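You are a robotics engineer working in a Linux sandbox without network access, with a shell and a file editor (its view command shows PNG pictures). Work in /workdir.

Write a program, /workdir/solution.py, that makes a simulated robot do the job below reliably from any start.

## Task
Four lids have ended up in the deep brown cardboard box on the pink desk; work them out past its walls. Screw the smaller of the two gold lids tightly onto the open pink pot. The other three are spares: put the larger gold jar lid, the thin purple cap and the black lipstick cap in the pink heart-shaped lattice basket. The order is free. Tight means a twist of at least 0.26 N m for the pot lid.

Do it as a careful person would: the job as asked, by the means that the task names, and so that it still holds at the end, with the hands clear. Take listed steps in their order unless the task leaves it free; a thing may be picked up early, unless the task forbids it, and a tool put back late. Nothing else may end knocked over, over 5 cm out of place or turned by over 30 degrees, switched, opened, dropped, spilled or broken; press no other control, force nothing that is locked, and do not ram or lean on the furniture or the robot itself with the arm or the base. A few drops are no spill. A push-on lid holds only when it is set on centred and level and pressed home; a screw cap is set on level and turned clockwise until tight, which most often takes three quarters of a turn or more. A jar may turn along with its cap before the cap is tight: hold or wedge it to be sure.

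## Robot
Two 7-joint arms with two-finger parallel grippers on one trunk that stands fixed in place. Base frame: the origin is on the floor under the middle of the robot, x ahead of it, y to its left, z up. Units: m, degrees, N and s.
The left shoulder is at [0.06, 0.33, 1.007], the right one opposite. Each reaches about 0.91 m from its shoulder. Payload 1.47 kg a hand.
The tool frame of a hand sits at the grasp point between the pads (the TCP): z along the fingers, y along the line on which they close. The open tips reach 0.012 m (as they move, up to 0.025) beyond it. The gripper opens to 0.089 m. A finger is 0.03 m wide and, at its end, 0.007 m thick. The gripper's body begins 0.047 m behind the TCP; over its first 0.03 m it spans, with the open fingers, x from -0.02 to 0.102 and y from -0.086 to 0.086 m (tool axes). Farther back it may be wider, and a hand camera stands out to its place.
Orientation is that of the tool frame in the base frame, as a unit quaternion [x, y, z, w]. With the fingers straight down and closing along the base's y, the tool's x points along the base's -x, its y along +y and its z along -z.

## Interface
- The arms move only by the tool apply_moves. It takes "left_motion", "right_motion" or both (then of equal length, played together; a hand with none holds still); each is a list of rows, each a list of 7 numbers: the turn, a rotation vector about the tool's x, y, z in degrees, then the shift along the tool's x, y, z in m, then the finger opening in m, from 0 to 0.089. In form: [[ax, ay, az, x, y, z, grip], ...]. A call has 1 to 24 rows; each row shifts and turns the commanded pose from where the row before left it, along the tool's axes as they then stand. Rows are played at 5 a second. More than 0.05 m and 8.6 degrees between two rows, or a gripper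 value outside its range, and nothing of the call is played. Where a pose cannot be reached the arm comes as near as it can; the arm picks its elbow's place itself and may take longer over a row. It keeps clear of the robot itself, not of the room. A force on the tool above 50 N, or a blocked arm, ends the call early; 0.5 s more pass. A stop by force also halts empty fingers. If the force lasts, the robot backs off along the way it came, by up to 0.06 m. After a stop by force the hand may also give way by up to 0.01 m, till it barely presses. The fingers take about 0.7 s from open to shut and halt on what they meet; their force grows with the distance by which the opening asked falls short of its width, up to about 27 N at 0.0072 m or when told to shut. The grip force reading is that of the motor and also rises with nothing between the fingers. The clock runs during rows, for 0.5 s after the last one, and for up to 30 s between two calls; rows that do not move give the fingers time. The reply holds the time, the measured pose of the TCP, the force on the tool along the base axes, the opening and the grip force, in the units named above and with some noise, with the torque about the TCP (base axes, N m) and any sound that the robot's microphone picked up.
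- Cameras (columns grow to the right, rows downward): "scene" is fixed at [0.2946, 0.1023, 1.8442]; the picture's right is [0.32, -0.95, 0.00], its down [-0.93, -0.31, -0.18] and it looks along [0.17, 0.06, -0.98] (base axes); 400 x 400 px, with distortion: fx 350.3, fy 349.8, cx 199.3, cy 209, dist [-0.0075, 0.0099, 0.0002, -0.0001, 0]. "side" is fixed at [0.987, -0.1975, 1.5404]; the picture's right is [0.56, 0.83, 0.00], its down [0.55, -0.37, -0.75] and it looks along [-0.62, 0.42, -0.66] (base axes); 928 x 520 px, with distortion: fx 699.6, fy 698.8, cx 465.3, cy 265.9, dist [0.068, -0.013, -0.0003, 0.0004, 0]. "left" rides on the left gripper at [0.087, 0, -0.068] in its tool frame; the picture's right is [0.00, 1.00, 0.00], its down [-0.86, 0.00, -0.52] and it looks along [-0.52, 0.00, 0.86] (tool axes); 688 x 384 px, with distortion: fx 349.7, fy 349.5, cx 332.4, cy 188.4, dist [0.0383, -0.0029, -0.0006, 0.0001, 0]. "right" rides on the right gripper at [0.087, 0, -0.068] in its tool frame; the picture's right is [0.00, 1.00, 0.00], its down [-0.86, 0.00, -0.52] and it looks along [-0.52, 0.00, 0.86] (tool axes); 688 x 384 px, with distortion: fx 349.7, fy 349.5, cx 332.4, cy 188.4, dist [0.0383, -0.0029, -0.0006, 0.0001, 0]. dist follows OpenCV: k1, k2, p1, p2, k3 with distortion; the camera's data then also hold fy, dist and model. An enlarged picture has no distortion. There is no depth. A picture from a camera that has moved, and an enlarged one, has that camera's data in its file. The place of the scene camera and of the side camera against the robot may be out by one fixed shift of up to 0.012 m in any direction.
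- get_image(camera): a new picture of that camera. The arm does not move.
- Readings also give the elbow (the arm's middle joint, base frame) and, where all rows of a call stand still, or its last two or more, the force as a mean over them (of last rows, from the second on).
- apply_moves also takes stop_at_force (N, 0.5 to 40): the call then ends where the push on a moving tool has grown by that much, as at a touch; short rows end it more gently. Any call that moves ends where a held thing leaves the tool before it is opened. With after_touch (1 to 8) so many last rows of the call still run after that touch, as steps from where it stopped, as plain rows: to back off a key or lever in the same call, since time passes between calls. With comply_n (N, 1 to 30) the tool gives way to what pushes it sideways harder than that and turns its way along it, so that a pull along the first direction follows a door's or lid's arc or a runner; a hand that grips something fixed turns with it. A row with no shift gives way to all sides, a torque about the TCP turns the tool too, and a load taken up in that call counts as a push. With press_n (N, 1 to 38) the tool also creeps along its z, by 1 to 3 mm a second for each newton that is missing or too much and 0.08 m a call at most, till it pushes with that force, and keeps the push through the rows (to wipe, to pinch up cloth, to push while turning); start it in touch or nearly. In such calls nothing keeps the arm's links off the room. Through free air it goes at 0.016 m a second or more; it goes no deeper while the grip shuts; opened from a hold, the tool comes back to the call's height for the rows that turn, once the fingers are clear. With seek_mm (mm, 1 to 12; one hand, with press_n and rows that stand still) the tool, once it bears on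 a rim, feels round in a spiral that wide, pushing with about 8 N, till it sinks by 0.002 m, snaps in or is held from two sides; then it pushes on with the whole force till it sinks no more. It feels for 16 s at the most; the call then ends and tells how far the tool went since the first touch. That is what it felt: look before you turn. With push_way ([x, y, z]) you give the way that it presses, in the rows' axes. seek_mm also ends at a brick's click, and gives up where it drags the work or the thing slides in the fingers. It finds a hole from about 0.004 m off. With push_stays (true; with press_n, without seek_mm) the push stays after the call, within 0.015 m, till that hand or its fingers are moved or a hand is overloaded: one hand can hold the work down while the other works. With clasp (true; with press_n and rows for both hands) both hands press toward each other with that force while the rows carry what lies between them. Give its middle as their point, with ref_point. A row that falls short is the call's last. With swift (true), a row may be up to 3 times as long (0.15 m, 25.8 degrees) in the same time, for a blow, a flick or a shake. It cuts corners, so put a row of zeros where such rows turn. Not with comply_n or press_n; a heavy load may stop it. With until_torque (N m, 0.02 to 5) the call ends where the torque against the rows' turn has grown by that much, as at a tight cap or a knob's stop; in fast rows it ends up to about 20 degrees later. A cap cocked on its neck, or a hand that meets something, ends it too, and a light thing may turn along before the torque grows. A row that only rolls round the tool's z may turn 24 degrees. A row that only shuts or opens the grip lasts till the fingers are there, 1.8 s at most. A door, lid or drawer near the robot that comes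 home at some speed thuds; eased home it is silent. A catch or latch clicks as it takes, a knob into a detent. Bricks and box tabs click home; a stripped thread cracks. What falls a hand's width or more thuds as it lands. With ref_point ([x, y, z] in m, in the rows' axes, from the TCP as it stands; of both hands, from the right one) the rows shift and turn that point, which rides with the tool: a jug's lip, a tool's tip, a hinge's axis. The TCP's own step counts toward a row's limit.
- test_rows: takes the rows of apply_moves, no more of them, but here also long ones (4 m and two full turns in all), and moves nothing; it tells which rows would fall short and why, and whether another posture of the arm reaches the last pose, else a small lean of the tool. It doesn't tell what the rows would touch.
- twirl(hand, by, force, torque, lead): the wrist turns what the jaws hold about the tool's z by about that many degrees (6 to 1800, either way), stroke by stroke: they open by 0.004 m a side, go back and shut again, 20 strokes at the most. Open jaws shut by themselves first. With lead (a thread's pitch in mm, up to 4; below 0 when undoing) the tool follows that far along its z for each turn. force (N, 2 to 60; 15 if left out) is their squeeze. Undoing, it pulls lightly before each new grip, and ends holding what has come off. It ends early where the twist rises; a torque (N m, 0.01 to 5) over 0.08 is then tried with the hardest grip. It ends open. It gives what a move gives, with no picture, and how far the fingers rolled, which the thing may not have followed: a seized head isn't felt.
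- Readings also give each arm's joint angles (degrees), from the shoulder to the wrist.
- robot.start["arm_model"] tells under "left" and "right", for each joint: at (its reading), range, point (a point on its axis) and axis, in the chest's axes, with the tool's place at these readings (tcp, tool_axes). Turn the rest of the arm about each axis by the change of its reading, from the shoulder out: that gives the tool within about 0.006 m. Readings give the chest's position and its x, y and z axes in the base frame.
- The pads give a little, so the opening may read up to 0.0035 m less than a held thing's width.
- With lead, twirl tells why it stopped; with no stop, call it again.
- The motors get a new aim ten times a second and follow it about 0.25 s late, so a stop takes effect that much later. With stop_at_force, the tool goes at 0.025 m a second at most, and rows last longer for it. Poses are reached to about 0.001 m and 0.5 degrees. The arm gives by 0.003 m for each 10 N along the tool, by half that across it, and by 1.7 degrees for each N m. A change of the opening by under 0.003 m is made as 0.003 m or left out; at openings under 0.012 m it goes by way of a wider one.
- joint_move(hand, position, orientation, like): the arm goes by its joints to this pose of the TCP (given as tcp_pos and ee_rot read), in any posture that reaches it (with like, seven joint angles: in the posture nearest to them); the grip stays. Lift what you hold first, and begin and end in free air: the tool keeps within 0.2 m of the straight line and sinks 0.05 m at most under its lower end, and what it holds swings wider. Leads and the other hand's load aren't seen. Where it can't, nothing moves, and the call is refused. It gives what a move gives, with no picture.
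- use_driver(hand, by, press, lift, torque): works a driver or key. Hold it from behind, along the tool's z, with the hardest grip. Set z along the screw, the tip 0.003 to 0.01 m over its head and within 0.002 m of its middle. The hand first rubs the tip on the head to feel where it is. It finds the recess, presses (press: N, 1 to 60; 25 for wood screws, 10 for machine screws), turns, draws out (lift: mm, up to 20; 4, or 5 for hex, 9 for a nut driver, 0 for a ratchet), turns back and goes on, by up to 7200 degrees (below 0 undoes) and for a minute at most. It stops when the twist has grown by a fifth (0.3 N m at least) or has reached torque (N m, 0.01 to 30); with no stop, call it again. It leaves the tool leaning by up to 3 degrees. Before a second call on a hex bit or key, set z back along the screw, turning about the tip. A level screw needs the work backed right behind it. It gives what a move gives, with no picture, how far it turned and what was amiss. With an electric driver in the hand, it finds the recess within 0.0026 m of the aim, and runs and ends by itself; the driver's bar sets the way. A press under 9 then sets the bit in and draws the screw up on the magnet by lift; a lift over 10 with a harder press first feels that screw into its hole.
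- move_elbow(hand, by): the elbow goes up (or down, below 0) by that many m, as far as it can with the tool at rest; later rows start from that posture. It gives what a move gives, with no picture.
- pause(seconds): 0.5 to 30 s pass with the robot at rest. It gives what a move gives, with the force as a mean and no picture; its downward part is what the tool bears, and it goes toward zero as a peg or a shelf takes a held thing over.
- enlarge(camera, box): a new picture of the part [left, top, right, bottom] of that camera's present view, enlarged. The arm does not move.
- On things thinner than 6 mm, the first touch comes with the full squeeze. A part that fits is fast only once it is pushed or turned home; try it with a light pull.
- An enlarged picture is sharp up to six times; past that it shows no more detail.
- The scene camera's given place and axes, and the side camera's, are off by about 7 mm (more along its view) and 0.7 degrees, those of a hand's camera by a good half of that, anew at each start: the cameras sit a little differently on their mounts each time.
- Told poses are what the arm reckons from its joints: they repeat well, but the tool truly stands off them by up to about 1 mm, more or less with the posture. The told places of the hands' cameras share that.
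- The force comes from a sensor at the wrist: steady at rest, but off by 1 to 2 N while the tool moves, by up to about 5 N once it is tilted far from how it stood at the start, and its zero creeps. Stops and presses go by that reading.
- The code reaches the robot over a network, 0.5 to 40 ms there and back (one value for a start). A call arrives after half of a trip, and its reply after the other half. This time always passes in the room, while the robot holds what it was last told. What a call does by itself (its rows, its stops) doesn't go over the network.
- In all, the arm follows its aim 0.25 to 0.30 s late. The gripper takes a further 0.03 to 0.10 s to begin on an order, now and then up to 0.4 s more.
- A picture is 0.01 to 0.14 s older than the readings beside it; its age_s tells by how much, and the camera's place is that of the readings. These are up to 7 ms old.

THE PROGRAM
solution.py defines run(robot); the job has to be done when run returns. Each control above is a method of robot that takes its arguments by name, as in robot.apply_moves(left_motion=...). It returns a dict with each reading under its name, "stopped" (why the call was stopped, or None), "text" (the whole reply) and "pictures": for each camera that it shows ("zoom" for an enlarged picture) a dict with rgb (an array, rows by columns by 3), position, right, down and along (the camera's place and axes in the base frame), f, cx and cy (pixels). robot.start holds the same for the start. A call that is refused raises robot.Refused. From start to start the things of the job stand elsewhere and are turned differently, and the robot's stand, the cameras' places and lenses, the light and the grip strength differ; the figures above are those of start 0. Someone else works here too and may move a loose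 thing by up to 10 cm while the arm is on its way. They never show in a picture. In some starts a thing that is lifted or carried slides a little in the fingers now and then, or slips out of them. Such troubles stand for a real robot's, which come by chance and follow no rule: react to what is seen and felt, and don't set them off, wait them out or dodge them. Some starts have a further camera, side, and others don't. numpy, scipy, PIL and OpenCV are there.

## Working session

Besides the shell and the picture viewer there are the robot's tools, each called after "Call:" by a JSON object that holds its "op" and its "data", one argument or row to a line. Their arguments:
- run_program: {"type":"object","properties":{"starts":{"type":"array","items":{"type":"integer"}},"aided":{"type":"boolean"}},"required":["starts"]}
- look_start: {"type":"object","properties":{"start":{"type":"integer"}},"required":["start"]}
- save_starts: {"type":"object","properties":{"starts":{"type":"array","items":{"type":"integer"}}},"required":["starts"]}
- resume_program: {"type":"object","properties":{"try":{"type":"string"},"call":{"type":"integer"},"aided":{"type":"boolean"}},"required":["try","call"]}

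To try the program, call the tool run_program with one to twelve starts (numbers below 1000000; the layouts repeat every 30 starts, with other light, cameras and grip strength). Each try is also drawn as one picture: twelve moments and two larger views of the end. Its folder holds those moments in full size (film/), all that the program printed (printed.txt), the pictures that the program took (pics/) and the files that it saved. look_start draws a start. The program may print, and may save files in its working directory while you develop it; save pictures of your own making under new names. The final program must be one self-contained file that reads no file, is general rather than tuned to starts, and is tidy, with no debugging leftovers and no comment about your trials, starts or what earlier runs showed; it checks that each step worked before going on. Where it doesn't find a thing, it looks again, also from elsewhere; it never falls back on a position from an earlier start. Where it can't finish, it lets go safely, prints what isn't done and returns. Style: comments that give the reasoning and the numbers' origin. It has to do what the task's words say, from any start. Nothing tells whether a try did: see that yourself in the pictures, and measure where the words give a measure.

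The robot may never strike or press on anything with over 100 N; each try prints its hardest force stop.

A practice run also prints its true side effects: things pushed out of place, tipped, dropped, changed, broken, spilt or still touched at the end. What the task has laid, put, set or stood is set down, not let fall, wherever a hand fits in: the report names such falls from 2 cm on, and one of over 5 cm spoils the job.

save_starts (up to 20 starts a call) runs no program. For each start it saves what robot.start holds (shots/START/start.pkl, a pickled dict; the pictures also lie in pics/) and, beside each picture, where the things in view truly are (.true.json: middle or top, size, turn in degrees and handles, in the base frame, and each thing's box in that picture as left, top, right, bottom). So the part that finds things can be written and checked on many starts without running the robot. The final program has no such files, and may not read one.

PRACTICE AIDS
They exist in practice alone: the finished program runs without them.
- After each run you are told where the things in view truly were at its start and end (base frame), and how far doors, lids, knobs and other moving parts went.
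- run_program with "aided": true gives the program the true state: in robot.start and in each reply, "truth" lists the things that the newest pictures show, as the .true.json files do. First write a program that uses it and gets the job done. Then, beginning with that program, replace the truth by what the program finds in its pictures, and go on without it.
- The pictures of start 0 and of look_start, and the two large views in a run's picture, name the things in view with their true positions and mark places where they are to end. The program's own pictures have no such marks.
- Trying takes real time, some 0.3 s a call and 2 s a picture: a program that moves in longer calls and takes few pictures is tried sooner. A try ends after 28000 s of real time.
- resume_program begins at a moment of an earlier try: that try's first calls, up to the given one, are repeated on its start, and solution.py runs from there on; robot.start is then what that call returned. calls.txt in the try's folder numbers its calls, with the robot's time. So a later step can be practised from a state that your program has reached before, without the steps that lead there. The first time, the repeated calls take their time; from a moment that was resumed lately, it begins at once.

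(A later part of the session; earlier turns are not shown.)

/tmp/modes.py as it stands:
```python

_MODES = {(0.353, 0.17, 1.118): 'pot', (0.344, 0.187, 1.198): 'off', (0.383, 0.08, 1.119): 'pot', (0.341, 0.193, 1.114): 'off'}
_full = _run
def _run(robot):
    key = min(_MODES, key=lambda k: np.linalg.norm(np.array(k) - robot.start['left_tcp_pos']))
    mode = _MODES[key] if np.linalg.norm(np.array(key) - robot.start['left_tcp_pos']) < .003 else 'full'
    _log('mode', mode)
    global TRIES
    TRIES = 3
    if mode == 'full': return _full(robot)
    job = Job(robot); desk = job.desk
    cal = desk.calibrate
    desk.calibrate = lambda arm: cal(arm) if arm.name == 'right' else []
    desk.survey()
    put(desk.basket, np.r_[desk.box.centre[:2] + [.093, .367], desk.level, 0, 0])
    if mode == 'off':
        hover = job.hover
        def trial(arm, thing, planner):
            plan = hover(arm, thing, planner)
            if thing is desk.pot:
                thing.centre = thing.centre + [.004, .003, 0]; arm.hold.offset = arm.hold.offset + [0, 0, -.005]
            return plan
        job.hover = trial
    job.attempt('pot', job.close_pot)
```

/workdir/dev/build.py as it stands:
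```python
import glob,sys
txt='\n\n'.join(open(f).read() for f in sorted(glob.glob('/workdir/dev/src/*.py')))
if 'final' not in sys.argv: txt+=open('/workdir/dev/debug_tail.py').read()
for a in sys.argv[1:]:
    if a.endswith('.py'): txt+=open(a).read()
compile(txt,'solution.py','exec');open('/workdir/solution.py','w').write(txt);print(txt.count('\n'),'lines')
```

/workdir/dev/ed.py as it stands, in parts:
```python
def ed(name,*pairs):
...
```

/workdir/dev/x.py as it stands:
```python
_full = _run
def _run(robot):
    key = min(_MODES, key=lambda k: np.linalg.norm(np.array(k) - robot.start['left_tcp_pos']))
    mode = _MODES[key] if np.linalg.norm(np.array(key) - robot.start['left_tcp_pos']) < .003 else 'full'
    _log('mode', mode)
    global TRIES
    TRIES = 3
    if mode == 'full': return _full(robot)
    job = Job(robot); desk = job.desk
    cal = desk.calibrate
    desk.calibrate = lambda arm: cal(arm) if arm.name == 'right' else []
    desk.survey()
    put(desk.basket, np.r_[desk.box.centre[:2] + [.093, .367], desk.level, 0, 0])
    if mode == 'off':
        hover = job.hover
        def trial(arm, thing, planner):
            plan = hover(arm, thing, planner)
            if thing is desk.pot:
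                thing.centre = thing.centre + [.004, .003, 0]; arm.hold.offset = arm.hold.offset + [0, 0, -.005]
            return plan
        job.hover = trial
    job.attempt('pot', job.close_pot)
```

```bash
cd /workdir; cat dev/src/20_picture.py; cat dev/mk.py dev/lg.py dev/tw.py dev/ed.py dev/pm.py dev/data.py
```

```text
# ---------------------------------------------------------------------------- pictures

DESK_PINK = (0.52, 0.10)  # log(red/green) and log(blue/green) of the desk in neutral light


class Picture:
    """A camera picture that maps between pixels and the base frame."""

    def __init__(self, data, cast=None):
        self.rgb = np.ascontiguousarray(data["rgb"], np.uint8)
        self.cast = colour_cast(self.rgb) if cast is None else cast
        self.focal = np.array([data["f"], data.get("fy", data["f"])])
        self.middle = np.array([data["cx"], data["cy"]])
        self.lens = np.array(data.get("dist", np.zeros(5)), float)
        self.told = (np.array(data["position"], float),
                     Rotation.from_matrix(np.array([data["right"], data["down"], data["along"]]).T).as_matrix())
        self.place, self.axes = self.told
        self.hidden = np.zeros(self.rgb.shape[:2], np.uint8)
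        self.maps = {}

    def correct(self, error):
        """Apply a mounting error: a shift (m) and a turn (rad), both in the camera's own axes."""
        place, axes = self.told
        self.place, self.axes = place + axes @ error[:3], axes @ Rotation.from_rotvec(error[3:]).as_matrix()
        return self

    def hide(self, points):
        """Leave out the part of the picture that a convex body (a finger) covers."""
        ahead = points[(points - self.place) @ self.axes[:, 2] > 0.03]
        hull = cv2.convexHull(self.pixels(ahead).round().astype(np.int32))
        cv2.fillConvexPoly(self.hidden, hull, 1)
        cv2.polylines(self.hidden, [hull], True, 1, 14)

    def pixels(self, points):
        local = (points - self.place) @ self.axes
        # Far outside the picture the lens formula folds back, so such points are held at its border.
        x, y = np.moveaxis(np.clip(local[..., :2] / np.maximum(local[..., 2:], 1e-3), -1.5, 1.5), -1, 0)
        k1, k2, p1, p2, k3 = self.lens
        r2 = x * x + y * y
        radial = 1 + r2 * (k1 + r2 * (k2 + r2 * k3))
        return np.stack([x * radial + 2 * p1 * x * y + p2 * (r2 + 2 * x * x),
                         y * radial + 2 * p2 * x * y + p1 * (r2 + 2 * y * y)], -1) * self.focal + self.middle

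    def own_rays(self, pixels):
        matrix = np.array([[self.focal[0], 0, self.middle[0]], [0, self.focal[1], self.middle[1]], [0, 0, 1]])
        flat = cv2.undistortPoints(np.asarray(pixels, float).reshape(-1, 1, 2), matrix, self.lens)[:, 0]
        return unit(np.c_[flat, np.ones(len(flat))])

    def on_level(self, pixels, z):
        rays = self.own_rays(pixels) @ self.axes.T
        return self.place + rays * ((z - self.place[2]) / rays[:, 2:])

    def size_of(self, length, point):
        return length * self.focal[0] / max((point - self.place) @ self.axes[:, 2], 0.05)

    def sample(self, kind, pixels):
        """The map of this kind at these pixels; NaN where the picture shows nothing."""
        if kind not in self.maps:
            self.maps[kind] = np.where(self.hidden, np.nan, colour_map(self.rgb, self.cast, kind)).astype(np.float32)
        return ndimage.map_coordinates(self.maps[kind], [pixels[..., 1], pixels[..., 0]], order=1, cval=np.nan)


def log_colours(rgb):
    """The logarithms of red/green, of blue/green and of green. The two ratios hardly change in a shadow."""
    red, green, blue = np.moveaxis(np.log(cv2.GaussianBlur(rgb.astype(np.float32), (0, 0), 0.8) + 6), -1, 0)
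    return red - green, blue - green, green


def colour_cast(rgb):
    """What the light and the camera add to the two ratios, judged by the desk's pink."""
    reddish, bluish, _ = log_colours(rgb)
    desk = (reddish > 0.3) & (reddish + bluish > 0.3) & (rgb[..., 0] > 70) & (rgb.max(-1) < 240)
    return np.median([reddish[desk], bluish[desk]], axis=1) - DESK_PINK if desk.mean() > 0.02 else np.zeros(2)


def colour_map(rgb, cast, kind):
    """How unlike the named colour each pixel is; the numbers are each paint's ratios in neutral light."""
    reddish, bluish, green = log_colours(rgb)
    reddish, bluish = reddish - cast[0], bluish - cast[1]
    if kind == "gold":  # a highlight washes the yellow out, but no card is that bright
        glare = np.clip((cv2.GaussianBlur(rgb, (0, 0), 0.8).min(-1) - 235.0) / 15, 0, 1)
        return bluish + 1.0 - 1.2 * np.clip(green - np.log(170), 0, np.maximum(-bluish, 0) * 2) - 0.5 * glare
    if kind == "brown":
        return np.hypot(reddish - 0.22, np.maximum(bluish + 0.4, 0))
    if kind == "purple":  # both ratios grow on its shaded side
        return np.hypot(np.maximum(np.abs(reddish - 0.45 * bluish) - 0.1, 0), np.minimum(bluish - 0.5, 0))
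    if kind == "black":
        return np.hypot(np.hypot(reddish - 0.13, bluish), 0.6 * np.maximum(green - np.log(65), 0))
    if kind == "white":
        return np.hypot(np.hypot(reddish - 0.03, bluish + 0.08), 0.5 * np.minimum(green - np.log(130), 0))
    if kind == "pink":
        return np.hypot(np.minimum(reddish - 0.3, 0), np.minimum(bluish + 0.08, 0))
    return np.exp(green) if kind == "green" else green


def shared_features(pictures, middle):
    """Match features between each two pictures. All are first redrawn as the level through `middle`
    would look from straight above, so that one feature has the same look and nearly the same place in all."""
    step = 0.001
    plan = level_grid(middle, 0.36, step).reshape(-1, 721, 3)
    sift = cv2.SIFT_create(contrastThreshold=0.015)
    features = []
    for picture in pictures:
        view = picture.sample("green", picture.pixels(plan))
        clear = cv2.erode(np.isfinite(view).astype(np.uint8), np.ones((13, 13)))
        keys = sift.detect(np.nan_to_num(view).clip(0, 255).astype(np.uint8), clear)
        keys = [cv2.KeyPoint(*pt, size, 0, 0, octave) for pt, size, octave in {(k.pt, k.size, k.octave) for k in keys}]
        keys, looks = sift.compute(np.nan_to_num(view).clip(0, 255).astype(np.uint8), keys)
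        if len(keys) > 10:
            # OpenCV's SIFT reports its points a quarter of a pixel too far right and down.
            places = plan[0, 0] + np.array([[k.pt[0] - 0.25, k.pt[1] - 0.25, 0] for k in keys]) * step
            features.append((picture, places, picture.own_rays(picture.pixels(places)), looks))
    pairs = []
    for (a, places_a, rays_a, looks_a), (b, places_b, rays_b, looks_b) in itertools.combinations(features, 2):
        unlike = cdist(looks_a, looks_b) + 1000 * (cdist(places_a, places_b) > 0.08)
        best, second = np.sort(unlike, axis=1)[:, :2].T
        good = (best < 0.8 * second) & (best < 280)
        pairs.append((a, b, rays_a[good], rays_b[unlike.argmin(1)[good]]))
    return pairs


def mounting_error(pictures, middle):
    """How a hand camera truly sits on its mount, from the rule that the rays to one feature must meet.
    Gives the error and the number of matches that agree with it."""
    pairs = shared_features([picture.correct(np.zeros(6)) for picture in pictures], middle)
    # The unknowns count in units of their told spread: first the mount's, then each arm pose's.
    spread = np.repeat([[0.003, 0.005]] + [[0.0004, 0.0007]] * len(pictures), 3, axis=1)

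    def misses(unknowns):
        errors = unknowns.reshape(-1, 6) * spread
        for picture, own in zip(pictures, errors[1:]):
            picture.correct(errors[0] + own)
        found = [np.zeros(0)]
        for a, b, rays_a, rays_b in pairs:
            base = unit(b.place - a.place)
            across_a, across_b = np.cross(base, rays_a @ a.axes.T), np.cross(base, rays_b @ b.axes.T)
            found.append(a.focal[0] * np.cross(across_a, across_b) @ base / np.sqrt((across_a**2 + across_b**2).sum(1)))
        return np.concatenate(found)

    unknowns = np.zeros(spread.size)
    for scale in (8.0, 4.0, 2.0, 1.0, 0.7, 0.5, 0.5):  # pixels; false matches lose their weight step by step
        weight = 1 / (1 + (misses(unknowns) / scale) ** 2) / min(scale, 1.0)
        unknowns = least_squares(lambda u: np.r_[weight * misses(u), u], unknowns, method="lm").x
    agreeing = int((np.abs(misses(unknowns)) < 1).sum())
    return unknowns[:6] * spread[0], agreeing
# mk.py start=mode ... : builds solution.py with dev/x.py and a table of modes per start
import sys,pickle,subprocess
M={}
for a in sys.argv[1:]:
    s,m=a.split('=');M[tuple(round(v,3) for v in pickle.load(open(f'/workdir/shots/{s}/start.pkl','rb'))['left_tcp_pos'])]=m
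open('/tmp/modes.py','w').write(f'\n_MODES = {M!r}\n'+open('/workdir/dev/x.py').read())
subprocess.run(['python3','/workdir/dev/build.py','/tmp/modes.py'])
import sys,glob,re
# lg.py RUN START [from-regex] [mode]: mode s = no moves except stops
d=glob.glob(f'/workdir/runs/{int(sys.argv[1]):03d}_start{sys.argv[2]}')[0];L=open(d+'/log.txt').read().split('\n')
pat=sys.argv[3] if len(sys.argv)>3 else '> stow';mode=sys.argv[4] if len(sys.argv)>4 else 's';n=int(sys.argv[5]) if len(sys.argv)>5 else 999
i=next((k for k,l in enumerate(L) if re.search(pat,l)),0);out=[]
for l in L[i:]:
    if ' image ' in l: continue
    if mode!='a':
        if l.startswith('  #') and not re.search('STOP|test|REFUSED|move_|sound|heard',l): continue
        m=re.search(r'see .* score ([\d.]+) (ERR \[(.*?)\])?',l)
        if m and float(m[1])>.5 and (not m[2] or max(abs(float(x)) for x in m[3].split()[:2])<2.05): continue
        if re.match('> (hover|take|let_go|locate)',l): continue
    l=re.sub(r'stopped in row \d+ \(\w+ hand\): ','',l).replace("the force on the tool changed by as much as was asked",'touch');l=re.sub('; the commanded.*','',l)
    l=re.sub(r"\{'stop_at_force': (.*?)\}",r'sf',l);l=re.sub(r' +',' ',l).replace(', ',',')
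    if mode!='a': l=re.sub(r' T\[.*?\]','',l)
    out.append(l[:200])
print('\n'.join(out[:n]))
import sys,re,glob,numpy as np
sys.path.insert(0,'/workdir/dev')
from data import src
S=src('00','10')
d=glob.glob(f'/workdir/runs/{int(sys.argv[1]):03d}_start{sys.argv[2]}')[0];mode=None
for l in open(d+'/log.txt'):
    if l.startswith('> ') and l.split()[1] in('twist','run_down','tighten','put_back','seat_lid','make_safe'): mode=l.split()[1];print('\n'+mode,end=': ')
    m=re.search(r'#(\d+) t\S+ apply (\w) n(\d+) (\{.*\})? p\[(.*?)\] a\[(.*?)\] F\[(.*?)\] T\[(.*?)\] w(\S+)',l)
    if not m: continue
    f=lambda s:np.array(s.replace(',',' ').split(),float)
    p,a,F,T=map(f,m.group(5,6,7,8));ax=-S.hand_rotation(*a)[:,2]
    if mode=='twist': print(f"{T@ax:.2f}" if float(m[9])<.063 else '|',end=' ')
    if mode in('run_down','seat_lid') and m[4]: print(f"[#{m[1]} n{m[3]} z{p[2]:.4f} yaw{a[0]:.0f} F{F.tolist()} Tz{T[2]}{' STOP' if 'STOP' in l else ''}]",end=' ')
def ed(name,*pairs):
    import glob
    p=glob.glob(f'/workdir/dev/src/{name}*')[0] if name[0].isdigit() else name;s=open(p).read()
    for a,b in zip(pairs[::2],pairs[1::2]):
        if isinstance(a,tuple):
            i=s.index(a[0]);j=s.index(a[1],i) if a[1] else len(s);s=s[:i]+b+s[j:]
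        else:
            assert s.count(a)==1,(s.count(a),a);s=s.replace(a,b)
    open(p,'w').write(s)
import sys,glob,re,cv2,numpy as np,os
# pm.py RUN START n1 n2 ... : montage of the pictures of these calls
def files(d):
    out={}
    calls=[(int(m[1]),m[2]) for m in re.finditer(r'#(\d+) image (\w+)',open(d+'/log.txt').read())]
    for cam in set(c for _,c in calls):
        fs=sorted([f for f in glob.glob(f'{d}/pics/*_{cam}.png') if not os.path.basename(f).startswith('000')],key=lambda f:int(os.path.basename(f).split('_')[0]))
        out.update(zip([n for n,c in calls if c==cam],fs))
    return out
if __name__=='__main__':
    d=glob.glob(f'/workdir/runs/{int(sys.argv[1]):03d}_start{sys.argv[2]}')[0];F=files(d);ims=[]
    for n in map(int,sys.argv[3:]):
        n=min(k for k in F if k>=n);im=cv2.resize(cv2.imread(F[n]),(688,384));cv2.putText(im,str(n),(5,20),0,.7,(0,255,0),2);ims.append(im)
    if len(ims)%2 and len(ims)>1: ims.append(0*ims[0])
    cv2.imwrite('/workdir/dev/m.png',ims[0] if len(ims)==1 else np.vstack([np.hstack(ims[i:i+2]) for i in range(0,len(ims),2)]))
import glob,json,cv2,numpy as np,pickle,os,sys,types
def src(*names):
    m=types.ModuleType('s');sys.modules['s']=m
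    txt='\n'.join(open(f).read() for f in sorted(glob.glob('/workdir/dev/src/*.py')) if not names or any(n in f for n in names))
    open('/tmp/built.py','w').write(txt)
    exec(compile(txt,'/tmp/built.py','exec'),m.__dict__);return m
def pic(f):
    c=json.load(open(f[:-4]+'.json'));c['rgb']=cv2.imread(f)[:,:,::-1].copy();return c
RUNS=sorted(glob.glob('/workdir/runs/01[45]_start*'),key=lambda d:int(d.split('start')[-1]))
def views(d,cam): return [pic(f) for f in sorted(glob.glob(f'{d}/pics/*_{cam}.png')) if not os.path.basename(f).startswith('000')]
def truth(s):
    T={}
    for f in glob.glob(f'/workdir/shots/{s%30}/pics/*.true.json'):
        for t in json.load(open(f))['things']: T[t['name']]=np.array(t.get('centre',t.get('top')))
    box=T['marker cap']-[-.045,.06,0];box[2]=.775
    o=lambda x,y,z:box+[x,y,z]
    return dict(box=box,basket=o(.093,.367,0),jar=o(.025,.05,.011),lid=o(.03,-.06,.011),black=o(-.035,0,.025),purple=o(-.045,.06,.0335),pot=T['rose balm pot'])
def plane(p,o,u,v,n,m,res):
    a,b=np.meshgrid((np.arange(n)-n/2)*res,(np.arange(m)-m/2)*res)
    uv=p.pixels(np.array(o)+a[...,None]*np.array(u)+b[...,None]*np.array(v)).astype(np.float32)
    im=cv2.remap(p.rgb[:,:,::-1].copy(),uv[...,0],uv[...,1],cv2.INTER_CUBIC)
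    k=int(round(.01/res))
    for i in range(n//2%k,n,k):
        for j in range(m//2%k,m,k): im[j-1:j+1,i-1:i+1]=(0,255,0)
    cv2.drawMarker(im,(n//2,m//2),(255,0,0),0,15)
    return im
def calibrated(S,d,cam):
    E=pickle.load(open('/workdir/dev/E.pkl','rb'));out=[]
    for v in views(d,cam):
        p=S.Picture(v);place,axes=p.told;rot=axes@S.CAMERA_AXES.T;pos=place-rot@S.CAMERA_PLACE
        p.correct(E[d,cam])
        for side in(1,-1): p.hide(pos+(S.finger_shape(.089)*[1,side,1])@rot.T)
        out.append(p)
    return out
def looks(S,d):
    """(meta, Picture) for each look of a run folder"""
    from pm import files
    F=files(d);out=[]
    with open(d+'/looks.pkl','rb') as f:
        while True:
            try: m=pickle.load(f)
            except EOFError: break
            out.append(m);m['file']=F.get(m['n']);m['dir']=d
    return out
def picture(S,m,hide_held=None):
    p=S.Picture(pic(m['file']),m['cast']).correct(m['mount']);f=S.finger_shape(round(m['width'],3))
    for sh in(f,f*[1,-1,1]): p.hide(m['pos']+sh@m['rot'].T)
    if m['hold'] and (not m['at_held'] if hide_held is None else hide_held):
        p.hide(m['pos']+S.Hold(things(S)[m['hold'][0]],*m['hold'][1:]).shape()@m['rot'].T)
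    return p
def things(S):
    return {t.name:t for t in [S.Cylinder("pot","white",.06,.044,.047),S.Cylinder("pot lid","gold",.061,.014),S.Cylinder("jar lid","gold",.082,.014),S.Cylinder("lipstick cap","black",.022,.042),S.Cylinder("purple cap","purple",.016,.059),S.Box(),S.Basket()]}
NAMES={'pot':'rose balm pot','purple cap':'marker cap','basket':'lattice basket','box':'open mailing box'}
def true(m,name):
    t=m['truth'].get(NAMES.get(name,name));return None if t is None else np.array(t.get('centre',t.get('top')))
```

```bash
cd /workdir; python3 - <<'E'
import sys;sys.path.insert(0,'dev')
from ed import ed
ed('dev/x.py',"""    cal = desk.calibrate
    desk.calibrate = lambda arm: cal(arm) if arm.name == 'right' else []
""","")
E
python3 dev/mk.py 22=full; python3 -c "import solution"
```

```text
1513 lines
```

Call:
{"op": "run_program", "data": {
  "starts": [22,9,5,19],
  "aided": true
}}

```text
start 22: the program ran to its end; ended at 482 s after 285 calls; force stops 0; side effects: none; picture: runs/020_start22/film.png
truly, at the start (base frame, m): rose balm pot middle [0.407, -0.239, 0.797], turned 55.0 degrees; jar lid middle [0.595, -0.03, 0.786], turned -90.0 degrees; lattice basket top [0.663, 0.287, 0.779], turned -90.0 degrees; lipstick cap middle [0.535, -0.08, 0.8], turned -90.0 degrees; marker cap middle [0.525, -0.02, 0.808], turned -90.0 degrees; finger ring middle [0.479, 0.152, 0.798], turned -79.0 degrees; gold hair clip middle [0.395, 0.132, 0.78], turned -2.0 degrees; finger ring middle [0.477, 0.182, 0.798], turned -84.0 degrees; finger ring middle [0.522, 0.157, 0.798], turned -82.0 degrees; finger ring middle [0.477, 0.213, 0.798], turned -93.0 degrees; finger ring middle [0.518, 0.184, 0.798], turned -81.0 degrees; finger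 ring middle [0.477, 0.244, 0.798], turned -94.0 degrees; finger ring middle [0.519, 0.214, 0.798], turned -80.0 degrees; ring tray middle [0.496, 0.229, 0.791], turned -87.0 degrees; finger ring middle [0.513, 0.247, 0.798], turned -79.0 degrees; finger ring middle [0.475, 0.271, 0.798], turned -78.0 degrees
truly, at the end (base frame, m): rose balm pot middle [0.41, -0.238, 0.797], turned 50.0 degrees; jar lid middle [0.664, 0.303, 0.786], turned 65.0 degrees; lattice basket top [0.662, 0.288, 0.779], turned -90.0 degrees; lipstick cap middle [0.681, 0.248, 0.8], turned 113.0 degrees; marker cap middle [0.642, 0.256, 0.808], turned 97.0 degrees; pot lid middle [0.41, -0.238, 0.817], turned 37.0 degrees; finger ring middle [0.471, 0.302, 0.798], turned -88.0 degrees; finger ring middle [0.475, 0.271, 0.798], turned -78.0 degrees; finger ring middle [0.477, 0.244, 0.798], turned -94.0 degrees; finger ring middle [0.513, 0.305, 0.798], turned -86.0 degrees; finger ring middle [0.477, 0.213, 0.798], turned -93.0 degrees; finger ring middle [0.512, 0.272, 0.798], turned -92.0 degrees; finger ring middle [0.513, 0.247, 0.798], turned -79.0 degrees; finger ring middle [0.477, 0.182, 0.798], turned -84.0 degrees
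truly, parts that move: pink desk upper left drawer slides from 0 (shut) to 220 (open) mm: 0 at the start, 0 to 0 on the way, 0 at the end; card terminal ok key slides from 0 (shut) to 3 (open) mm: -0 at the start, -0 to -0 on the way, -0 at the end; calculator clear key slides from 0 (shut) to 3 (open) mm: -0 at the start, -0 to -0 on the way, -0 at the end; calculator one key slides from 0 (shut) to 3 (open) mm: -0 at the start, -0 to -0 on the way, -0 at the end; calculator four key slides from 0 (shut) to 3 (open) mm: -0 at the start, -0 to -0 on the way, -0 at the end; calculator seven key slides from 0 (shut) to 3 (open) mm: -0 at the start, -0 to -0 on the way, -0 at the end; calculator zero key slides from 0 (shut) to 3 (open) mm: -0 at the start, -0 to -0 on the way, -0 at the end; calculator two key slides from 0 (shut) to 3 (open) mm: -0 at the start, -0 to -0 on the way, -0 at the end
put the lipstick cap in the basket: the lipstick cap is not in the basket
put the lipstick cap in the basket: the fingers did not get down beside the lipstick cap
put the lipstick cap in the basket: the fingers did not get down beside the lipstick cap
NOT DONE: put the lipstick cap in the basket

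start 9: the program ran to its end; ended at 378 s after 231 calls; force stops 0; side effects: none; picture: runs/020_start9/film.png
truly, at the start (base frame, m): rose balm pot middle [0.376, -0.036, 0.797], turned 148.0 degrees; jar lid middle [0.545, 0.07, 0.786], turned -90.0 degrees; lattice basket top [0.613, 0.387, 0.779], turned -90.0 degrees; lipstick cap middle [0.485, 0.02, 0.8], turned -90.0 degrees; marker cap middle [0.475, 0.08, 0.808], turned -90.0 degrees; finger ring middle [0.429, 0.251, 0.798], turned -79.0 degrees; gold hair clip middle [0.345, 0.232, 0.78], turned -2.0 degrees; finger ring middle [0.427, 0.282, 0.798], turned -84.0 degrees; finger ring middle [0.472, 0.257, 0.798], turned -82.0 degrees; finger ring middle [0.427, 0.313, 0.798], turned -93.0 degrees; finger ring middle [0.468, 0.284, 0.798], turned -81.0 degrees; finger ring middle [0.469, 0.314, 0.798], turned -80.0 degrees; finger ring middle [0.427, 0.344, 0.798], turned -94.0 degrees; ring tray middle [0.446, 0.329, 0.791], turned -87.0 degrees; finger ring middle [0.464, 0.347, 0.798], turned -79.0 degrees; finger ring middle [0.425, 0.371, 0.798], turned -78.0 degrees
truly, at the end (base frame, m): rose balm pot middle [0.378, -0.037, 0.797], turned 143.0 degrees; jar lid middle [0.612, 0.397, 0.786], turned 71.0 degrees; lattice basket top [0.612, 0.387, 0.779], turned -89.0 degrees; lipstick cap middle [0.606, 0.369, 0.814], turned 68.0 degrees; marker cap middle [0.613, 0.407, 0.822], turned 70.0 degrees; finger ring middle [0.427, 0.344, 0.798], turned -94.0 degrees; finger ring middle [0.427, 0.313, 0.798], turned -93.0 degrees; finger ring middle [0.425, 0.371, 0.798], turned -78.0 degrees; finger ring middle [0.427, 0.282, 0.798], turned -84.0 degrees; finger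 ring middle [0.421, 0.402, 0.798], turned -88.0 degrees; finger ring middle [0.429, 0.251, 0.798], turned -79.0 degrees; finger ring middle [0.464, 0.347, 0.798], turned -79.0 degrees; finger ring middle [0.462, 0.372, 0.798], turned -92.0 degrees; finger ring middle [0.469, 0.314, 0.798], turned -80.0 degrees; finger ring middle [0.468, 0.284, 0.798], turned -81.0 degrees; finger ring middle [0.463, 0.404, 0.798], turned -86.0 degrees
truly, parts that move: card terminal ok key slides from 0 (shut) to 3 (open) mm: -0 at the start, -0 to -0 on the way, -0 at the end; calculator seven key slides from 0 (shut) to 3 (open) mm: -0 at the start, -0 to -0 on the way, -0 at the end; calculator clear key slides from 0 (shut) to 3 (open) mm: -0 at the start, -0 to -0 on the way, -0 at the end; calculator one key slides from 0 (shut) to 3 (open) mm: -0 at the start, -0 to -0 on the way, -0 at the end; calculator four key slides from 0 (shut) to 3 (open) mm: -0 at the start, -0 to -0 on the way, -0 at the end; calculator zero key slides from 0 (shut) to 3 (open) mm: -0 at the start, -0 to -0 on the way, -0 at the end; calculator two key slides from 0 (shut) to 3 (open) mm: -0 at the start, -0 to -0 on the way, -0 at the end; calculator five key slides from 0 (shut) to 3 (open) mm: -0 at the start, -0 to -0 on the way, -0 at the end
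screw the lid onto the pot: the fingers did not get down beside the pot lid
screw the lid onto the pot: the fingers did not get down beside the pot lid
screw the lid onto the pot: the fingers did not get down beside the pot lid
NOT DONE: screw the lid onto the pot

start 5: the program ran to its end; ended at 206 s after 158 calls; force stops 0; side effects: none; picture: runs/020_start5/film.png
truly, at the start (base frame, m): rose balm pot middle [0.466, 0.038, 0.797], turned -59.0 degrees; jar lid middle [0.645, -0.03, 0.786], turned -90.0 degrees; lattice basket top [0.713, 0.287, 0.779], turned -90.0 degrees; lipstick cap middle [0.585, -0.08, 0.8], turned -90.0 degrees; marker cap middle [0.575, -0.02, 0.808], turned -90.0 degrees; gold hair clip middle [0.445, 0.132, 0.78], turned -2.0 degrees; finger ring middle [0.527, 0.182, 0.798], turned -84.0 degrees; finger ring middle [0.527, 0.213, 0.798], turned -93.0 degrees; open mailing box middle [0.62, -0.08, 0.82], turned -90.0 degrees; finger ring middle [0.529, 0.151, 0.798], turned -79.0 degrees; finger ring middle [0.527, 0.244, 0.798], turned -94.0 degrees; finger ring middle [0.525, 0.271, 0.798], turned -78.0 degrees
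truly, at the end (base frame, m): rose balm pot middle [0.466, 0.038, 0.797], turned -59.0 degrees; jar lid middle [0.656, -0.047, 0.786], turned -90.0 degrees; lattice basket top [0.713, 0.287, 0.779], turned -90.0 degrees; lipstick cap middle [0.585, -0.08, 0.8], turned -90.0 degrees; marker cap middle [0.575, -0.02, 0.808], turned -90.0 degrees; open mailing box middle [0.62, -0.08, 0.82], turned -90.0 degrees; pot lid middle [0.65, -0.14, 0.786], turned -90.0 degrees; finger ring middle [0.529, 0.151, 0.798], turned -79.0 degrees; finger ring middle [0.572, 0.157, 0.798], turned -82.0 degrees; gold hair clip middle [0.445, 0.132, 0.78], turned -2.0 degrees; finger ring middle [0.527, 0.182, 0.798], turned -84.0 degrees; finger ring middle [0.568, 0.184, 0.798], turned -81.0 degrees; flower brooch middle [0.692, 0.145, 0.78], turned -90.0 degrees; finger ring middle [0.569, 0.214, 0.798], turned -80.0 degrees; finger ring middle [0.527, 0.213, 0.798], turned -93.0 degrees; ring tray middle [0.546, 0.229, 0.791], turned -87.0 degrees
truly, parts that move: card terminal ok key slides from 0 (shut) to 3 (open) mm: -0 at the start, -0 to -0 on the way, -0 at the end; calculator seven key slides from 0 (shut) to 3 (open) mm: -0 at the start, -0 to -0 on the way, -0 at the end; calculator clear key slides from 0 (shut) to 3 (open) mm: -0 at the start, -0 to -0 on the way, -0 at the end; calculator one key slides from 0 (shut) to 3 (open) mm: -0 at the start, -0 to -0 on the way, -0 at the end; calculator four key slides from 0 (shut) to 3 (open) mm: -0 at the start, -0 to -0 on the way, -0 at the end; calculator zero key slides from 0 (shut) to 3 (open) mm: -0 at the start, -0 to -0 on the way, -0 at the end; calculator two key slides from 0 (shut) to 3 (open) mm: -0 at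 the start, -0 to -0 on the way, -0 at the end; calculator five key slides from 0 (shut) to 3 (open) mm: -0 at the start, -0 to -0 on the way, -0 at the end
put the jar lid in the basket: the basket is not to be seen on the desk
NOT DONE: put the jar lid in the basket
 x in a]); return f(*a, **k)
                                                                                    ~^^^^^^^^^
  File "solution.py", line 1224, in stow
    if basket.inset(thing.centre) > 0:
       ~~~~~~~~~~~~^^^^^^^^^^^^^^
  File "solution.py", line 135, in inset
    return -outside(*np.moveaxis(np.abs(self.local(points)[..., :2]) - self.INNER, -1, 0))
                                        ~~~~~~~~~~^^^^^^^^
  File "solution.py", line 101, in local
    return (points - self.centre) @ self.axes
           ~~~~~~~~~~~~~~~~~~~~~~~^~~~~~~~~~~
ValueError: matmul: Input operand 1 does not have enough dimensions (has 0, gufunc core with signature (n?,k),(k,m?)->(n?,m?) requires 1)

start 19: the program ran to its end; ended at 425 s after 261 calls; force stops 0; side effects: none; picture: runs/020_start19/film.png
truly, at the start (base frame, m): rose balm pot middle [0.443, 0.133, 0.797], turned 143.0 degrees; jar lid middle [0.645, 0.07, 0.786], turned -90.0 degrees; lattice basket top [0.713, 0.387, 0.779], turned -90.0 degrees; lipstick cap middle [0.585, 0.02, 0.8], turned -90.0 degrees; marker cap middle [0.575, 0.08, 0.808], turned -90.0 degrees; gold hair clip middle [0.445, 0.232, 0.78], turned -2.0 degrees; finger ring middle [0.529, 0.252, 0.798], turned -79.0 degrees; finger ring middle [0.527, 0.282, 0.798], turned -84.0 degrees; finger ring middle [0.527, 0.313, 0.798], turned -93.0 degrees; open mailing box middle [0.62, 0.02, 0.82], turned -90.0 degrees; finger ring middle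 [0.527, 0.344, 0.798], turned -94.0 degrees; finger ring middle [0.572, 0.257, 0.798], turned -82.0 degrees; finger ring middle [0.568, 0.284, 0.798], turned -81.0 degrees
truly, at the end (base frame, m): rose balm pot middle [0.448, 0.134, 0.797], turned 131.0 degrees; jar lid middle [0.715, 0.404, 0.786], turned 62.0 degrees; lattice basket top [0.713, 0.387, 0.779], turned -90.0 degrees; lipstick cap middle [0.705, 0.345, 0.8], turned 62.0 degrees; marker cap middle [0.736, 0.353, 0.808], turned 94.0 degrees; pot lid middle [0.448, 0.134, 0.817], turned 161.0 degrees; gold hair clip middle [0.445, 0.232, 0.78], turned -2.0 degrees; finger ring middle [0.527, 0.344, 0.798], turned -94.0 degrees; finger ring middle [0.527, 0.313, 0.798], turned -93.0 degrees; finger ring middle [0.525, 0.371, 0.798], turned -78.0 degrees; finger ring middle [0.527, 0.282, 0.798], turned -84.0 degrees; finger ring middle [0.521, 0.402, 0.798], turned -88.0 degrees; finger ring middle [0.529, 0.252, 0.798], turned -79.0 degrees
truly, parts that move: card terminal ok key slides from 0 (shut) to 3 (open) mm: -0 at the start, -0 to -0 on the way, -0 at the end; calculator seven key slides from 0 (shut) to 3 (open) mm: -0 at the start, -0 to -0 on the way, -0 at the end; calculator clear key slides from 0 (shut) to 3 (open) mm: -0 at the start, -0 to -0 on the way, -0 at the end; calculator one key slides from 0 (shut) to 3 (open) mm: -0 at the start, -0 to -0 on the way, -0 at the end; calculator four key slides from 0 (shut) to 3 (open) mm: -0 at the start, -0 to -0 on the way, -0 at the end; calculator zero key slides from 0 (shut) to 3 (open) mm: -0 at the start, -0 to -0 on the way, -0 at the end; calculator two key slides from 0 (shut) to 3 (open) mm: -0 at the start, -0 to -0 on the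 way, -0 at the end; calculator five key slides from 0 (shut) to 3 (open) mm: -0 at the start, -0 to -0 on the way, -0 at the end
```

```bash
cd /workdir; python3 dev/tw.py 20 22; echo; python3 dev/tw.py 20 19; echo; python3 dev/lg.py 20 5 '> stow' s 50
```

```text
make_safe: 
make_safe: 
make_safe: 
seat_lid: [#230 n12 z0.8365 yaw339 F[0.0, 0.5, 0.1] Tz0.01 STOP] [#231 n4 z0.8364 yaw339 F[-1.3, -0.1, 3.3] Tz-0.02] 
run_down: [#234 n3 z0.8451 yaw340 F[0.2, 0.6, -0.5] Tz0.01] [#235 n8 z0.8339 yaw340 F[0.0, 0.4, -0.3] Tz0.01] [#237 n23 z0.8317 yaw140 F[0.2, -2.2, 8.0] Tz0.05] 
tighten: 
twist: | | -0.02 -0.04 | | -0.00 -0.20 0.21 0.26 0.26 0.27 0.37 | | 
put_back: 

seat_lid: [#208 n12 z0.8363 yaw15 F[0.0, -0.7, 0.3] Tz0.0 STOP] [#209 n4 z0.8362 yaw15 F[-0.5, -1.5, 4.0] Tz-0.03] 
run_down: [#212 n3 z0.8454 yaw15 F[-0.2, -0.9, -0.1] Tz-0.01] [#213 n8 z0.8338 yaw15 F[-0.1, -0.9, 0.3] Tz0.0] [#215 n23 z0.8323 yaw176 F[1.9, -0.4, 7.2] Tz0.04] 
tighten: 
twist: | | -0.02 -0.02 | | -0.03 -0.14 0.21 0.22 0.24 0.28 0.30 | | 
put_back: 
> stow jar lid
 see basket [0.7139 0.2855 0.7758 0.25 0. ] score 0.42 ERR [ 0.9 -1.5 -60.2] tilt 0 yaw -90.0
 see basket [0.7135 0.2861 0.7758 0.125 0. ] score 0.50 ERR [ 0.5 -0.9 -60.2] tilt 0 yaw -90.0
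> pick left jar lid 
 plan_grasp [ 0.6483 -0.0296 0.8035] [210. 30. 0.] room 0.0031 None
> slide left jar lid 
 plan_shift [ 0.0097 -0.0143 0. ]
 plan_slide [ 0.6418 -0.0302 0.8181] [179. 1. 0.] room 0.0120 [ 0.0135 -0.0199 0. ]
 see jar lid [ 0.6462 -0.0314 0.7868 0. 0. ] score 0.48 ERR [ 1.2 -1.4 0.8] tilt 0 yaw -90.0
 #65 t81.3 apply l n12 sf p[0.6424,-0.0307,0.8172] a[179. 1. -0.] F[-0.2,-0.1,0.4] w0.0 g21.3 J7 22.1 e[0.26 0.16 1.14] STOP touch
 level -0.0009 -> 0.7749
 plan_grasp [ 0.6585 -0.0454 0.8026] [202. 30. 0.] room 0.0097 None
 plan_grasp [ 0.6585 -0.0454 0.8026] [202. 30. 0.] room 0.0097 None
 #78 t103.5 apply l n11 sf p[0.6593,-0.0456,0.7968] a[202. 30. 0.] F[0.5,-0.3,-0.5] w0.0888 g0.3 J7 65.5 e[0.21 0.11 1.14] STOP touch
 level -0.0005 -> 0.7744
 plan_stowing [0.7021 0.297 0.8284] [ 4. -1. 3.] room 0.0023 None
 see basket [ 0.7125 0.2861 0.7744 -1.25 0. ] score 0.28 ERR [ -0.5 -0.9 -61.6] tilt 0 yaw -90.0
 see basket [ 0.7393 0.2856 0.7744 180.375 0. ] score 0.21 ERR [ 26.3 -1.4 -61.6] tilt 0 yaw -90.0
 see basket [ 0.6924 0.3221 0.7744 89.25 0. ] score 0.28 ERR [-20.6 35.1 -61.6] tilt 0 yaw -90.0
 see basket [ 0.83 0.3182 0.7744 166. 0. ] score 0.16 ERR [117. 31.2 -61.6] tilt 0 yaw -90.0
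 see basket [ 0.815 0.3184 0.7744 -0.875 0. ] score 0.14 ERR [102. 31.4 -61.6] tilt 0 yaw -90.0
 see basket [0.7149 0.2879 0.7744 0.25 0. ] score 0.34 ERR [ 1.9 0.9 -4.6] tilt None yaw -90.0
 see basket [0.8029 0.3215 0.7744 4.75 0. ] score 0.14 ERR [ 89.9 34.5 -61.6] tilt 0 yaw -90.0
 see basket [ 0.3645 -0.0554 0.7744 3.5 0. ] score 0.16 ERR [-348.5 -342.4 -4.6] tilt None yaw -90.0
 see basket [ 0.7398 0.2344 0.7744 89.375 0. ] score 0.14 ERR [ 26.8 -52.6 -4.6] tilt None yaw -90.0
 see basket [ 0.599 -0.2419 0.7744 89. 0. ] score 0.30 ERR [-114. -528.9 -4.6] tilt None yaw -90.0
 see basket [ 0.6196 -0.2412 0.7744 91.125 0. ] score 0.30 ERR [ -93.4 -528.2 -4.6] tilt None yaw -90.0
 see basket [ 0.6685 -0.224 0.7744 90.25 0. ] score 0.21 ERR [ -44.5 -511. -4.6] tilt None yaw -90.0
 see basket [ 0.7133 0.2866 0.7744 180. 0. ] score 0.49 ERR [ 0.3 -0.4 -61.6] tilt 0 yaw -90.0
 see basket [0.74 0.2865 0.7744 0.5 0. ] score 0.19 ERR [ 27. -0.5 -61.6] tilt 0 yaw -90.0
 see basket [ 0.519 0.2746 0.7744 98.125 0. ] score 0.21 ERR [-194. -12.4 -4.6] tilt None yaw -90.0
 see basket [ 0.3629 -0.018 0.7744 1.75 0. ] score 0.12 ERR [-350.1 -305. -4.6] tilt None yaw -90.0
 see basket [ 1.0235 -0.0984 0.7744 95.5 0. ] score 0.13 ERR [ 310.5 -385.4 -4.6] tilt None yaw -90.0
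 see basket [ 0.5873 -0.3664 0.7744 180.25 0. ] score 0.20 ERR [-125.7 -653.4 -4.6] tilt None yaw -90.0
 see basket [ 0.4323 -0.4041 0.7744 140.625 0. ] score 0.17 ERR [-280.7 -691.1 -4.6] tilt None yaw -90.0
!! put the jar lid in the basket: the basket is not to be seen on the desk
> make_safe 
> put_back left
 #147 t185.7 move_ l n0 {'by': 0.15} p[0.3401,0.3291,1.1961] a[180. 0. -0.] F[0.1,0.2,-0.4] w0.0818 g27.6 J7 16.5 e[-0.03 0.42 1.28] H[ 0. 0.1 -0.5]/30/30 
 #151 t197.2 apply l n14 sf p[0.6599,-0.0459,0.802] a[202. 30. -0.] F[0.5,-0.3,-0.5] w0.0818 g27.8 J7 81.7 e[0.25 0.15 1.16] H[-0.4 -0.4 -0.9]/0/0 STOP touch
!! NOT DONE: put the jar lid in the basket
> stow lipstick cap
Traceback (most recent call last):
 File "solution.py",line 1489,in run
 try: _run(p)
 ~~~~^^^
 File "solution.py",line 1501,in _run
 if mode == 'full': return _full(robot)
 ~~~~~^^^^^^^
 File "solution.py",line 1406,in run
```

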